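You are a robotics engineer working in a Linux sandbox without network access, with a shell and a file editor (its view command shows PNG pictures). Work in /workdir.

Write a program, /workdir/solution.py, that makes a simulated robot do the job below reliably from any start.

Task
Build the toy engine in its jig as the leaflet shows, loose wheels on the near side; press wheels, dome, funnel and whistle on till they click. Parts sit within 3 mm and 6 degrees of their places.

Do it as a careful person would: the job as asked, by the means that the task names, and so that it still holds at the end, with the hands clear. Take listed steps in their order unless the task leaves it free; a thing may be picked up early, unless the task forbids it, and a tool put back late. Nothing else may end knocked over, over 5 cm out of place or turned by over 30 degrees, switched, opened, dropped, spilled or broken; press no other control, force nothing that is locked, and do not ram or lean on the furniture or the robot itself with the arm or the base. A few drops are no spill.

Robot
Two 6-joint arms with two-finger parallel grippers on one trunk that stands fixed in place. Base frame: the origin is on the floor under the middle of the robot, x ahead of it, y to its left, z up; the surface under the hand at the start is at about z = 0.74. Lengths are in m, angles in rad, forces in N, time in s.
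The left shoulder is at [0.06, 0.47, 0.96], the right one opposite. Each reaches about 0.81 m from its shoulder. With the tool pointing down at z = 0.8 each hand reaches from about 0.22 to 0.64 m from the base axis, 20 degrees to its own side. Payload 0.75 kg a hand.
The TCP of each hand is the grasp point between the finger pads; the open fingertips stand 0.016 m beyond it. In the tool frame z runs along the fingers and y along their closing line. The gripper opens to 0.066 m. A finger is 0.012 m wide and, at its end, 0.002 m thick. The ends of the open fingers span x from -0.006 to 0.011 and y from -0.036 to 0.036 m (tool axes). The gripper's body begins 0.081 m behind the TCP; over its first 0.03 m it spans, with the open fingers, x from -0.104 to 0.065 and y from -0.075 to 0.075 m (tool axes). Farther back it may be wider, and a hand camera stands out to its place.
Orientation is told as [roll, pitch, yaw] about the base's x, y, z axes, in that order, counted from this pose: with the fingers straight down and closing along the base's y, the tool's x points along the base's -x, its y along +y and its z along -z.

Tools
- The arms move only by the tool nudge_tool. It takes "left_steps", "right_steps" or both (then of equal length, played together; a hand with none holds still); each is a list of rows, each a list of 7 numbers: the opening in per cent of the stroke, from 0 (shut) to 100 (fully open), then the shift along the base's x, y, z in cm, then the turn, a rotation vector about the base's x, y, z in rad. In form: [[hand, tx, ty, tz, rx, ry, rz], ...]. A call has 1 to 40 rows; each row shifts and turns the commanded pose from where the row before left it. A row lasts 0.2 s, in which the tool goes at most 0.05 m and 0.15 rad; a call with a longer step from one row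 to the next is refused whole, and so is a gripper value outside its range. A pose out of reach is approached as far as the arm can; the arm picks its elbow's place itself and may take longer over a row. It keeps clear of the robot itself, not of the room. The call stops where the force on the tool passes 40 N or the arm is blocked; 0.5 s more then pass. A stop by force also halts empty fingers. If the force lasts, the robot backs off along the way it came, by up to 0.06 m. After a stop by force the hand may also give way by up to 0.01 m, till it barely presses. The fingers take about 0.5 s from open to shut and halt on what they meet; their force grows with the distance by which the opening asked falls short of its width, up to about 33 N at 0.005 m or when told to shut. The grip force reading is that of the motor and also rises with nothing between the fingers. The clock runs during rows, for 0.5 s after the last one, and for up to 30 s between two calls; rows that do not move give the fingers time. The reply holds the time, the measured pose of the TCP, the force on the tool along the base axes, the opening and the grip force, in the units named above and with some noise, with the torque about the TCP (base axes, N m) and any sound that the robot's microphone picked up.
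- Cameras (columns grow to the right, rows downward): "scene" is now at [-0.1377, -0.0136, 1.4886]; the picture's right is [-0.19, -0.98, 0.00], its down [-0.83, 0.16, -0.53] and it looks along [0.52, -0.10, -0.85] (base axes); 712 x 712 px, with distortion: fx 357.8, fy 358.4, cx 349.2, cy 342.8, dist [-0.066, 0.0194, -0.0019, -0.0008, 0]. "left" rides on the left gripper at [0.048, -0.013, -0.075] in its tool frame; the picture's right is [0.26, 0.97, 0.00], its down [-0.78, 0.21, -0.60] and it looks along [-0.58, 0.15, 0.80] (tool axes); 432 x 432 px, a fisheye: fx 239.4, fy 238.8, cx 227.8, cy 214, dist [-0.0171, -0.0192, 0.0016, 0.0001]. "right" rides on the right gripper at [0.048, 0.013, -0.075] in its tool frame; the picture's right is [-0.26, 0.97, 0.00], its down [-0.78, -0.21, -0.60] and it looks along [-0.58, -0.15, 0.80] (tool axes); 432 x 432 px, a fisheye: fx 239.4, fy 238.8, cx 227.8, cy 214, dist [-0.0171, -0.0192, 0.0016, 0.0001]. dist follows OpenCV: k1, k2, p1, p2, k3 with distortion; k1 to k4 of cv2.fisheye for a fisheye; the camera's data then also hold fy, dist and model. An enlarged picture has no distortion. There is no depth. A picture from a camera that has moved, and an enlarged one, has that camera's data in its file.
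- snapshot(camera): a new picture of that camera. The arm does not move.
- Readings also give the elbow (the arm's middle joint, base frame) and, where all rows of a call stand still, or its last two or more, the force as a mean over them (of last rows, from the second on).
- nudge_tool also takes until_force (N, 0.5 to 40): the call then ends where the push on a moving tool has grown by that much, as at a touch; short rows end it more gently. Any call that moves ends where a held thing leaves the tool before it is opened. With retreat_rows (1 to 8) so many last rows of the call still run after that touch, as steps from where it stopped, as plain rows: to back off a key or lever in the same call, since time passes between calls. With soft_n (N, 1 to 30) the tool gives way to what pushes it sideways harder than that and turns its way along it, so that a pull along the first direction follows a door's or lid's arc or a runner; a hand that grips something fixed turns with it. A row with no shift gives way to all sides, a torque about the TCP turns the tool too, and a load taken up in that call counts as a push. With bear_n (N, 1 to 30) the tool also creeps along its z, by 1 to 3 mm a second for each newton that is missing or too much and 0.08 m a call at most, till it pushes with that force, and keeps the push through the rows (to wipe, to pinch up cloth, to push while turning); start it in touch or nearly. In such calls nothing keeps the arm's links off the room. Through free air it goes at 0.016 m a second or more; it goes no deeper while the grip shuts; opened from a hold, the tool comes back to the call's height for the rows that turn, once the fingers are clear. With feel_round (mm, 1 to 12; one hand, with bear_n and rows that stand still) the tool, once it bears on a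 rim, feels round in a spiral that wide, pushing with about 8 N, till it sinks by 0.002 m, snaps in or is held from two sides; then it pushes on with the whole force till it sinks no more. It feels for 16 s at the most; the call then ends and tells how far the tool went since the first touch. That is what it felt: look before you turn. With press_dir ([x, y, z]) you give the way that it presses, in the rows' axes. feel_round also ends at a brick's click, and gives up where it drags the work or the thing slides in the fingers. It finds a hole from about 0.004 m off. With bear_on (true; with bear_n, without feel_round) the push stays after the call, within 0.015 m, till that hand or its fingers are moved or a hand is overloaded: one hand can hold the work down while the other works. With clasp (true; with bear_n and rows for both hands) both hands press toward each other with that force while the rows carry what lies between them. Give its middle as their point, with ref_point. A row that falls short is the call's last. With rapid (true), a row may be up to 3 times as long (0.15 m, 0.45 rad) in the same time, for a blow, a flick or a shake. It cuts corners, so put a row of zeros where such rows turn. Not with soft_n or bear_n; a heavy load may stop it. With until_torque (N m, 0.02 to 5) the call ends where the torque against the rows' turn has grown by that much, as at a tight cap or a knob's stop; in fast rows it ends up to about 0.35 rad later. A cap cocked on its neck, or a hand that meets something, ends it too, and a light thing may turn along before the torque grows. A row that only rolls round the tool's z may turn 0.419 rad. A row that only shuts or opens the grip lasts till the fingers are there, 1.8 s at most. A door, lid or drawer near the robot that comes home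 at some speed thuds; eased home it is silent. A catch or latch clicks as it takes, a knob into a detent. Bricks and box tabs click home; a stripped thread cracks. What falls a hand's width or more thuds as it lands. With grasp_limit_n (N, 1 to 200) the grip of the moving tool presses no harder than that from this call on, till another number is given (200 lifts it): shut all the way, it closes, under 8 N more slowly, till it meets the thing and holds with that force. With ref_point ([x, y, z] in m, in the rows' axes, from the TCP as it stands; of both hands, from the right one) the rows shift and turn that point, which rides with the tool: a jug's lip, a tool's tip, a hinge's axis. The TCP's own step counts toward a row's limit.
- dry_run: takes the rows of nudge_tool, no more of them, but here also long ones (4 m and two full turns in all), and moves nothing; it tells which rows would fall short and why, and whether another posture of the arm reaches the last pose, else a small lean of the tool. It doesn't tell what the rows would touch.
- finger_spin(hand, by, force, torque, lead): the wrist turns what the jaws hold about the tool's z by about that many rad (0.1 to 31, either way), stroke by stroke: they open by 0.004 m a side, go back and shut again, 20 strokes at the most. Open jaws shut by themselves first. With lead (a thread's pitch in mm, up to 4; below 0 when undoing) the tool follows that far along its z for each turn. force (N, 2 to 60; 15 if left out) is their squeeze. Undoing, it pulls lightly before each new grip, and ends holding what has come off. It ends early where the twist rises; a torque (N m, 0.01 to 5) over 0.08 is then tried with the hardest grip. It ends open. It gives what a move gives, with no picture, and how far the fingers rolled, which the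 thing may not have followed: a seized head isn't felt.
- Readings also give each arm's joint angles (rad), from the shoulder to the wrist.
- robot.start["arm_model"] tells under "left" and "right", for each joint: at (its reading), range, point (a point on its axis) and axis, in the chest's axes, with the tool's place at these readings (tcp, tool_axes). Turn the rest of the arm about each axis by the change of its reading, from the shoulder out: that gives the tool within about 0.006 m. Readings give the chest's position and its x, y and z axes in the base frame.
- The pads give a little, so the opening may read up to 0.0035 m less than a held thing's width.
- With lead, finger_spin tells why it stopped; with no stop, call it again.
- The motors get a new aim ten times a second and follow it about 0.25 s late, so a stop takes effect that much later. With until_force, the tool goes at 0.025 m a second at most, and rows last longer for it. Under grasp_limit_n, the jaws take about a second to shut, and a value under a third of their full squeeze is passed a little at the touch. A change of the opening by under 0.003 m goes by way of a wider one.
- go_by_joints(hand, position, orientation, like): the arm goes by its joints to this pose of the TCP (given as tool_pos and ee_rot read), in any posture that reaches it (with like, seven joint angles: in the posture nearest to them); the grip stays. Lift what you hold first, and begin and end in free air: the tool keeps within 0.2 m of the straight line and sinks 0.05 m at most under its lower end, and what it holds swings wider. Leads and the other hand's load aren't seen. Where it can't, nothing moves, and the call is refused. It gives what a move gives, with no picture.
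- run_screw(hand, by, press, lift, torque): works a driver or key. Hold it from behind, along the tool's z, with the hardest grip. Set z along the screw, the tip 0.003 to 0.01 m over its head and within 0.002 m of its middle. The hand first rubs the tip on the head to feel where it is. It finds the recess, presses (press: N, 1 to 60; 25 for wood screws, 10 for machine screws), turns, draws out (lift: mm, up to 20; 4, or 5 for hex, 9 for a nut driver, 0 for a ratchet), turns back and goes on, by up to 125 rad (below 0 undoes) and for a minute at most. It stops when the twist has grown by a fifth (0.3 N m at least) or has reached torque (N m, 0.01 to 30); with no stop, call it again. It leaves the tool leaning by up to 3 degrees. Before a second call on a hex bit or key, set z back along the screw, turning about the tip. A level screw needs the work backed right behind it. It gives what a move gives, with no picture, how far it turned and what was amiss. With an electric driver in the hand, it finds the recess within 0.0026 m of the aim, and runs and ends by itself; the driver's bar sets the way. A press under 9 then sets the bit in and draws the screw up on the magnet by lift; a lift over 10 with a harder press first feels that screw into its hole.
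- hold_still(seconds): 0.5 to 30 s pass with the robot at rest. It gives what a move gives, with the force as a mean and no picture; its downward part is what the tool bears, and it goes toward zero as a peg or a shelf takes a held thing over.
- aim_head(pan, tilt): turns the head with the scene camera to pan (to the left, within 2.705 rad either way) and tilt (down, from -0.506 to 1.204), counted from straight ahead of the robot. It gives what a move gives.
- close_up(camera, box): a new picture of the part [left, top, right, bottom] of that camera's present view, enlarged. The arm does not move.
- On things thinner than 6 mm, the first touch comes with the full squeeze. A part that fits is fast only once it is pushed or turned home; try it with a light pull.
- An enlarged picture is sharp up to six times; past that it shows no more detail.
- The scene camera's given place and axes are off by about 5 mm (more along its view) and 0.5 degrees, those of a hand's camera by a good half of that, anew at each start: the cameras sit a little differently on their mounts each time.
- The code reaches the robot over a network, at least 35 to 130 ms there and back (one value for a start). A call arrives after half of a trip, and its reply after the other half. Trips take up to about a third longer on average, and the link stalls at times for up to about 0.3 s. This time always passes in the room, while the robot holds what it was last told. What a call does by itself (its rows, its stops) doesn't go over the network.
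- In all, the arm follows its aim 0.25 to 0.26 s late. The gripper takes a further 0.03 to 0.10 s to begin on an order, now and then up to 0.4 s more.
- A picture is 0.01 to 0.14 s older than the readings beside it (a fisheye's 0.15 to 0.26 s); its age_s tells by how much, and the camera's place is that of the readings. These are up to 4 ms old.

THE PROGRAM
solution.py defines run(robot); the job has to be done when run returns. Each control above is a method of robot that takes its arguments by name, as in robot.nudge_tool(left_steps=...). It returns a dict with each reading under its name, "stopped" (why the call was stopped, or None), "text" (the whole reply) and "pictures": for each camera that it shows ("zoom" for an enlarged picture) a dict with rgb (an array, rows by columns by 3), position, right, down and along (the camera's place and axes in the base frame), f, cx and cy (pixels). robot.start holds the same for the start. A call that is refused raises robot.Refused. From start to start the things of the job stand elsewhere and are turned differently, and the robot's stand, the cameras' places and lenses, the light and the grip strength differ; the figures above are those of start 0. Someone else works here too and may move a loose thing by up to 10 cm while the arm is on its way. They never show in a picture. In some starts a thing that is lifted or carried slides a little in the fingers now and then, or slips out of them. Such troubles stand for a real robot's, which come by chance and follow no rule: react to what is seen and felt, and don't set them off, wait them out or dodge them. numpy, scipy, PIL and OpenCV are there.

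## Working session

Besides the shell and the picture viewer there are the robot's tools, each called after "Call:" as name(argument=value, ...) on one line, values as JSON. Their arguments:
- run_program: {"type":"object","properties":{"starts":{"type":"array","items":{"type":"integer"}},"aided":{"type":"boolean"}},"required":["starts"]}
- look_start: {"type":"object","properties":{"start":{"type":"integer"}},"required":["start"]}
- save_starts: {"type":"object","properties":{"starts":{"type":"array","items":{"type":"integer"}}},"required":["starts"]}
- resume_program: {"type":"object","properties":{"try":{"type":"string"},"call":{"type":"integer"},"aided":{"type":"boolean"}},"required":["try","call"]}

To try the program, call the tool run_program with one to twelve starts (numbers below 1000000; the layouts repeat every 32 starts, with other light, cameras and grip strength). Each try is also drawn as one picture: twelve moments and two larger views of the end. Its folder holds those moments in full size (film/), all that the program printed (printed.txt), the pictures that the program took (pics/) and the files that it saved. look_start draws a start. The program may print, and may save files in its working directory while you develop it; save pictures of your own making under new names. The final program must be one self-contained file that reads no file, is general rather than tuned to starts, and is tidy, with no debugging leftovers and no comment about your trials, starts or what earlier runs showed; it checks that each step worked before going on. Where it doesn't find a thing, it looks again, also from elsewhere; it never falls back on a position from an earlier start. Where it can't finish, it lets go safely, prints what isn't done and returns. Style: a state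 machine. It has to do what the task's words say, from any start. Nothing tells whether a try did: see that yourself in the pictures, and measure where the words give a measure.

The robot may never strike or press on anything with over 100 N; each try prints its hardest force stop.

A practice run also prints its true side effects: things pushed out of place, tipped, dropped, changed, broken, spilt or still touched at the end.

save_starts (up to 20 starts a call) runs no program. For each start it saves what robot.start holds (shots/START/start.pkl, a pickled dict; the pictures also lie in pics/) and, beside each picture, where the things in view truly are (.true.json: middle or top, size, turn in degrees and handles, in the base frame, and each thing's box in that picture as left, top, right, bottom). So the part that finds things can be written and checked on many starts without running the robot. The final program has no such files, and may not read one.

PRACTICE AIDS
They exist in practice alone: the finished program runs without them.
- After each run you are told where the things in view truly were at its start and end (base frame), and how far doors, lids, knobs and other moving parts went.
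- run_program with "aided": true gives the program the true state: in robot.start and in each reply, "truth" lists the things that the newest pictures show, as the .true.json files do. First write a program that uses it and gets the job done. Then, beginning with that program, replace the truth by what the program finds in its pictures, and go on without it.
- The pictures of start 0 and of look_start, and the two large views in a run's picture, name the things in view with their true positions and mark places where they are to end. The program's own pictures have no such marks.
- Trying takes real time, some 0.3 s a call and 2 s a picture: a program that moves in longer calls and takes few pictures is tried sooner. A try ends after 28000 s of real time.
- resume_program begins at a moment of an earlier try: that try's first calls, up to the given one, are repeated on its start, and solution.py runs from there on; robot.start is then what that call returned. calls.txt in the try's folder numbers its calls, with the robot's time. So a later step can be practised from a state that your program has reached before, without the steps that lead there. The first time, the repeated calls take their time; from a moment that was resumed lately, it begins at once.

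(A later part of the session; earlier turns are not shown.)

Call:
run_program(starts=[11,12,13,14,15], aided=true)

```text
start 11: the program ran to its end; ended at 10 s after 11 calls; force stops 0; side effects: none; picture: runs/030_start11/film.png
truly, at the start (base frame, m): wheeled axle middle [0.569, 0.152, 0.773], turned -45.0 degrees; walnut keeper middle [0.408, 0.356, 0.749], turned -76.0 degrees; wheeled axle middle [0.51, 0.43, 0.773], turned 5.0 degrees; walnut keeper middle [0.483, 0.221, 0.749], turned 180.0 degrees; wheeled axle middle [0.316, 0.269, 0.773], turned 99.0 degrees; walnut keeper middle [0.568, 0.373, 0.749], turned 158.0 degrees; yellow buffer beam middle [0.314, 0.369, 0.75], turned -167.0 degrees; yellow buffer beam middle [0.28, 0.162, 0.75], turned 108.0 degrees; walnut footplate middle [0.272, -0.005, 0.745], turned -87.0 degrees; green boiler middle [0.625, -0.17, 0.762], turned 119.0 degrees; black smokebox middle [0.577, -0.334, 0.762], turned 72.0 degrees; blue cab middle [0.594, -0.048, 0.773], turned -7.0 degrees; white cab roof middle [0.521, -0.157, 0.745], turned 1.0 degrees; loose red wheel middle [0.398, 0.267, 0.746], turned -104.0 degrees; loose red wheel middle [0.487, 0.3, 0.746], turned -89.0 degrees; loose red wheel middle [0.313, 0.511, 0.746], turned 5.0 degrees
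truly, at the end (base frame, m): wheeled axle middle [0.569, 0.152, 0.773], turned -45.0 degrees; walnut keeper middle [0.408, 0.356, 0.749], turned -76.0 degrees; wheeled axle middle [0.51, 0.43, 0.773], turned 5.0 degrees; walnut keeper middle [0.483, 0.221, 0.749], turned 180.0 degrees; wheeled axle middle [0.316, 0.269, 0.773], turned 99.0 degrees; walnut keeper middle [0.568, 0.373, 0.749], turned 158.0 degrees; yellow buffer beam middle [0.314, 0.369, 0.75], turned -167.0 degrees; yellow buffer beam middle [0.28, 0.162, 0.75], turned 108.0 degrees; walnut footplate middle [0.272, -0.005, 0.745], turned -87.0 degrees; green boiler middle [0.625, -0.17, 0.762], turned 119.0 degrees; black smokebox middle [0.577, -0.334, 0.762], turned 72.0 degrees; blue cab middle [0.594, -0.048, 0.773], turned -7.0 degrees; white cab roof middle [0.521, -0.157, 0.745], turned 1.0 degrees; loose red wheel middle [0.398, 0.267, 0.746], turned -104.0 degrees; loose red wheel middle [0.487, 0.3, 0.746], turned -89.0 degrees; loose red wheel middle [0.313, 0.511, 0.746], turned 5.0 degrees

start 12: the program ran to its end; ended at 11 s after 11 calls; force stops 0; side effects: none; picture: runs/030_start12/film.png
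truly, at the start (base frame, m): wheeled axle middle [0.621, 0.169, 0.773], turned -80.0 degrees; walnut keeper middle [0.499, 0.413, 0.749], turned -71.0 degrees; wheeled axle middle [0.342, 0.418, 0.773], turned 74.0 degrees; walnut keeper middle [0.271, 0.151, 0.749], turned 58.0 degrees; wheeled axle middle [0.448, 0.204, 0.773], turned -106.0 degrees; walnut keeper middle [0.563, 0.102, 0.749], turned -98.0 degrees; yellow buffer beam middle [0.552, 0.268, 0.75], turned -63.0 degrees; yellow buffer beam middle [0.412, 0.126, 0.75], turned 9.0 degrees; walnut footplate middle [0.35, -0.019, 0.745], turned -90.0 degrees; green boiler middle [0.608, -0.149, 0.762], turned 91.0 degrees; black smokebox middle [0.33, -0.189, 0.762], turned 10.0 degrees; blue cab middle [0.556, -0.35, 0.773], turned -122.0 degrees; white cab roof middle [0.312, -0.304, 0.745], turned -129.0 degrees; loose red wheel middle [0.361, 0.191, 0.746], turned 86.0 degrees; loose red wheel middle [0.372, 0.273, 0.746], turned -30.0 degrees; loose red wheel middle [0.294, 0.218, 0.746], turned -70.0 degrees
truly, at the end (base frame, m): wheeled axle middle [0.621, 0.169, 0.773], turned -80.0 degrees; walnut keeper middle [0.499, 0.413, 0.749], turned -71.0 degrees; wheeled axle middle [0.342, 0.418, 0.773], turned 74.0 degrees; walnut keeper middle [0.271, 0.151, 0.749], turned 58.0 degrees; wheeled axle middle [0.448, 0.204, 0.773], turned -106.0 degrees; walnut keeper middle [0.563, 0.102, 0.749], turned -98.0 degrees; yellow buffer beam middle [0.552, 0.268, 0.75], turned -63.0 degrees; yellow buffer beam middle [0.412, 0.126, 0.75], turned 9.0 degrees; walnut footplate middle [0.35, -0.019, 0.745], turned -90.0 degrees; green boiler middle [0.608, -0.149, 0.762], turned 91.0 degrees; black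 smokebox middle [0.33, -0.189, 0.762], turned 10.0 degrees; blue cab middle [0.556, -0.35, 0.773], turned -122.0 degrees; white cab roof middle [0.312, -0.304, 0.745], turned -129.0 degrees; loose red wheel middle [0.361, 0.191, 0.746], turned 86.0 degrees; loose red wheel middle [0.372, 0.273, 0.746], turned -30.0 degrees; loose red wheel middle [0.294, 0.218, 0.746], turned -70.0 degrees

start 13: the program ran to its end; ended at 11 s after 11 calls; force stops 0; side effects: none; picture: runs/030_start13/film.png
truly, at the start (base frame, m): wheeled axle middle [0.521, 0.085, 0.773], turned 59.0 degrees; walnut keeper middle [0.228, 0.248, 0.749], turned -87.0 degrees; wheeled axle middle [0.607, 0.161, 0.773], turned -73.0 degrees; walnut keeper middle [0.528, -0.009, 0.749], turned 97.0 degrees; wheeled axle middle [0.496, 0.303, 0.773], turned 138.0 degrees; walnut keeper middle [0.396, 0.279, 0.749], turned -31.0 degrees; yellow buffer beam middle [0.3, 0.057, 0.75], turned 52.0 degrees; yellow buffer beam middle [0.231, 0.13, 0.75], turned -135.0 degrees; walnut footplate middle [0.294, -0.124, 0.745], turned 112.0 degrees; green boiler middle [0.502, -0.281, 0.762], turned -173.0 degrees; black smokebox middle [0.332, -0.361, 0.762], turned -68.0 degrees; blue cab middle [0.455, -0.374, 0.773], turned -129.0 degrees; white cab roof middle [0.585, -0.1, 0.745], turned 117.0 degrees; loose red wheel middle [0.313, 0.128, 0.746], turned -58.0 degrees; loose red wheel middle [0.431, 0.155, 0.746], turned 2.0 degrees; loose red wheel middle [0.455, 0.392, 0.746], turned 88.0 degrees
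truly, at the end (base frame, m): wheeled axle middle [0.521, 0.085, 0.773], turned 59.0 degrees; walnut keeper middle [0.228, 0.248, 0.749], turned -87.0 degrees; wheeled axle middle [0.607, 0.161, 0.773], turned -73.0 degrees; walnut keeper middle [0.528, -0.009, 0.749], turned 97.0 degrees; wheeled axle middle [0.496, 0.303, 0.773], turned 138.0 degrees; walnut keeper middle [0.396, 0.279, 0.749], turned -31.0 degrees; yellow buffer beam middle [0.3, 0.057, 0.75], turned 52.0 degrees; yellow buffer beam middle [0.231, 0.13, 0.75], turned -135.0 degrees; walnut footplate middle [0.294, -0.124, 0.745], turned 112.0 degrees; green boiler middle [0.502, -0.281, 0.762], turned -173.0 degrees; black smokebox middle [0.332, -0.361, 0.762], turned -68.0 degrees; blue cab middle [0.455, -0.374, 0.773], turned -129.0 degrees; white cab roof middle [0.585, -0.1, 0.745], turned 117.0 degrees; loose red wheel middle [0.313, 0.128, 0.746], turned -58.0 degrees; loose red wheel middle [0.431, 0.155, 0.746], turned 2.0 degrees; loose red wheel middle [0.455, 0.392, 0.746], turned 88.0 degrees

start 14: the program ran to its end; ended at 10 s after 11 calls; force stops 0; side effects: none; picture: runs/030_start14/film.png
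truly, at the start (base frame, m): wheeled axle middle [0.656, 0.237, 0.773], turned 55.0 degrees; walnut keeper middle [0.503, 0.092, 0.749], turned 39.0 degrees; wheeled axle middle [0.31, 0.258, 0.773], turned -109.0 degrees; walnut keeper middle [0.287, 0.071, 0.749], turned -120.0 degrees; wheeled axle middle [0.568, 0.226, 0.773], turned -128.0 degrees; walnut keeper middle [0.389, 0.005, 0.749], turned -29.0 degrees; yellow buffer beam middle [0.324, 0.175, 0.75], turned -150.0 degrees; yellow buffer beam middle [0.556, -0.162, 0.75], turned 6.0 degrees; walnut footplate middle [0.351, -0.226, 0.745], turned 141.0 degrees; green boiler middle [0.58, -0.304, 0.762], turned 128.0 degrees; black smokebox middle [0.484, -0.466, 0.762], turned -126.0 degrees; blue cab middle [0.357, -0.539, 0.773], turned -62.0 degrees; white cab roof middle [0.264, -0.411, 0.745], turned 127.0 degrees; loose red wheel middle [0.584, -0.048, 0.746], turned 68.0 degrees; loose red wheel middle [0.411, 0.136, 0.746], turned -142.0 degrees; loose red wheel middle [0.435, 0.257, 0.746], turned -177.0 degrees
truly, at the end (base frame, m): wheeled axle middle [0.656, 0.237, 0.773], turned 55.0 degrees; walnut keeper middle [0.503, 0.092, 0.749], turned 39.0 degrees; wheeled axle middle [0.31, 0.258, 0.773], turned -109.0 degrees; walnut keeper middle [0.287, 0.071, 0.749], turned -120.0 degrees; wheeled axle middle [0.568, 0.226, 0.773], turned -128.0 degrees; walnut keeper middle [0.389, 0.005, 0.749], turned -29.0 degrees; yellow buffer beam middle [0.324, 0.175, 0.75], turned -150.0 degrees; yellow buffer beam middle [0.556, -0.162, 0.75], turned 6.0 degrees; walnut footplate middle [0.351, -0.226, 0.745], turned 141.0 degrees; green boiler middle [0.58, -0.304, 0.762], turned 128.0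 degrees; black smokebox middle [0.484, -0.466, 0.762], turned -126.0 degrees; blue cab middle [0.357, -0.539, 0.773], turned -62.0 degrees; white cab roof middle [0.264, -0.411, 0.745], turned 127.0 degrees; loose red wheel middle [0.584, -0.048, 0.746], turned 68.0 degrees; loose red wheel middle [0.411, 0.136, 0.746], turned -142.0 degrees; loose red wheel middle [0.435, 0.257, 0.746], turned -177.0 degrees

start 15: the program ran to its end; ended at 11 s after 11 calls; force stops 0; side effects: none; picture: runs/030_start15/film.png
truly, at the start (base frame, m): wheeled axle middle [0.593, 0.081, 0.773], turned -81.0 degrees; walnut keeper middle [0.597, 0.296, 0.749], turned -66.0 degrees; wheeled axle middle [0.586, 0.161, 0.773], turned -41.0 degrees; walnut keeper middle [0.523, 0.297, 0.749], turned 48.0 degrees; wheeled axle middle [0.355, 0.309, 0.773], turned 142.0 degrees; walnut keeper middle [0.36, 0.229, 0.749], turned -122.0 degrees; yellow buffer beam middle [0.498, 0.426, 0.75], turned 156.0 degrees; yellow buffer beam middle [0.641, 0.357, 0.75], turned 140.0 degrees; walnut footplate middle [0.35, 0.058, 0.745], turned -118.0 degrees; green boiler middle [0.493, -0.326, 0.762], turned -89.0 degrees; black smokebox middle [0.398, -0.147, 0.762], turned -87.0 degrees; blue cab middle [0.562, -0.044, 0.773], turned 74.0 degrees; white cab roof middle [0.268, -0.211, 0.745], turned -147.0 degrees; loose red wheel middle [0.445, 0.223, 0.746], turned 63.0 degrees; loose red wheel middle [0.435, 0.298, 0.746], turned -110.0 degrees; loose red wheel middle [0.293, 0.387, 0.746], turned -101.0 degrees
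truly, at the end (base frame, m): wheeled axle middle [0.593, 0.081, 0.773], turned -81.0 degrees; walnut keeper middle [0.597, 0.296, 0.749], turned -66.0 degrees; wheeled axle middle [0.586, 0.161, 0.773], turned -41.0 degrees; walnut keeper middle [0.523, 0.297, 0.749], turned 48.0 degrees; wheeled axle middle [0.355, 0.309, 0.773], turned 142.0 degrees; walnut keeper middle [0.36, 0.229, 0.749], turned -122.0 degrees; yellow buffer beam middle [0.498, 0.426, 0.75], turned 156.0 degrees; yellow buffer beam middle [0.641, 0.357, 0.75], turned 140.0 degrees; walnut footplate middle [0.35, 0.058, 0.745], turned -118.0 degrees; green boiler middle [0.493, -0.326, 0.762], turned -89.0 degrees; black smokebox middle [0.398, -0.147, 0.762], turned -87.0 degrees; blue cab middle [0.562, -0.044, 0.773], turned 74.0 degrees; white cab roof middle [0.268, -0.211, 0.745], turned -147.0 degrees; loose red wheel middle [0.445, 0.223, 0.746], turned 63.0 degrees; loose red wheel middle [0.435, 0.298, 0.746], turned -110.0 degrees; loose red wheel middle [0.293, 0.387, 0.746], turned -101.0 degrees
```

```bash
cd /workdir && cat runs/030_*/o.txt
```

```text
   9 jig [0.44 0.05 0.74] missing []
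   9 [('smokebox', 0.77)]
   9 jig [ 0.49 -0.01  0.74] missing []
   9 []
   9 jig [ 0.43 -0.05  0.74] missing []
   9 [('boiler', 0.85), ('cab', 0.83), ('smokebox', 0.79), ('roof', 0.82)]
   8 jig [ 0.49 -0.11  0.74] missing []
   8 [('smokebox', 0.81), ('roof', 0.85)]
   9 jig [ 0.48 -0.    0.74] missing []
   9 []
```

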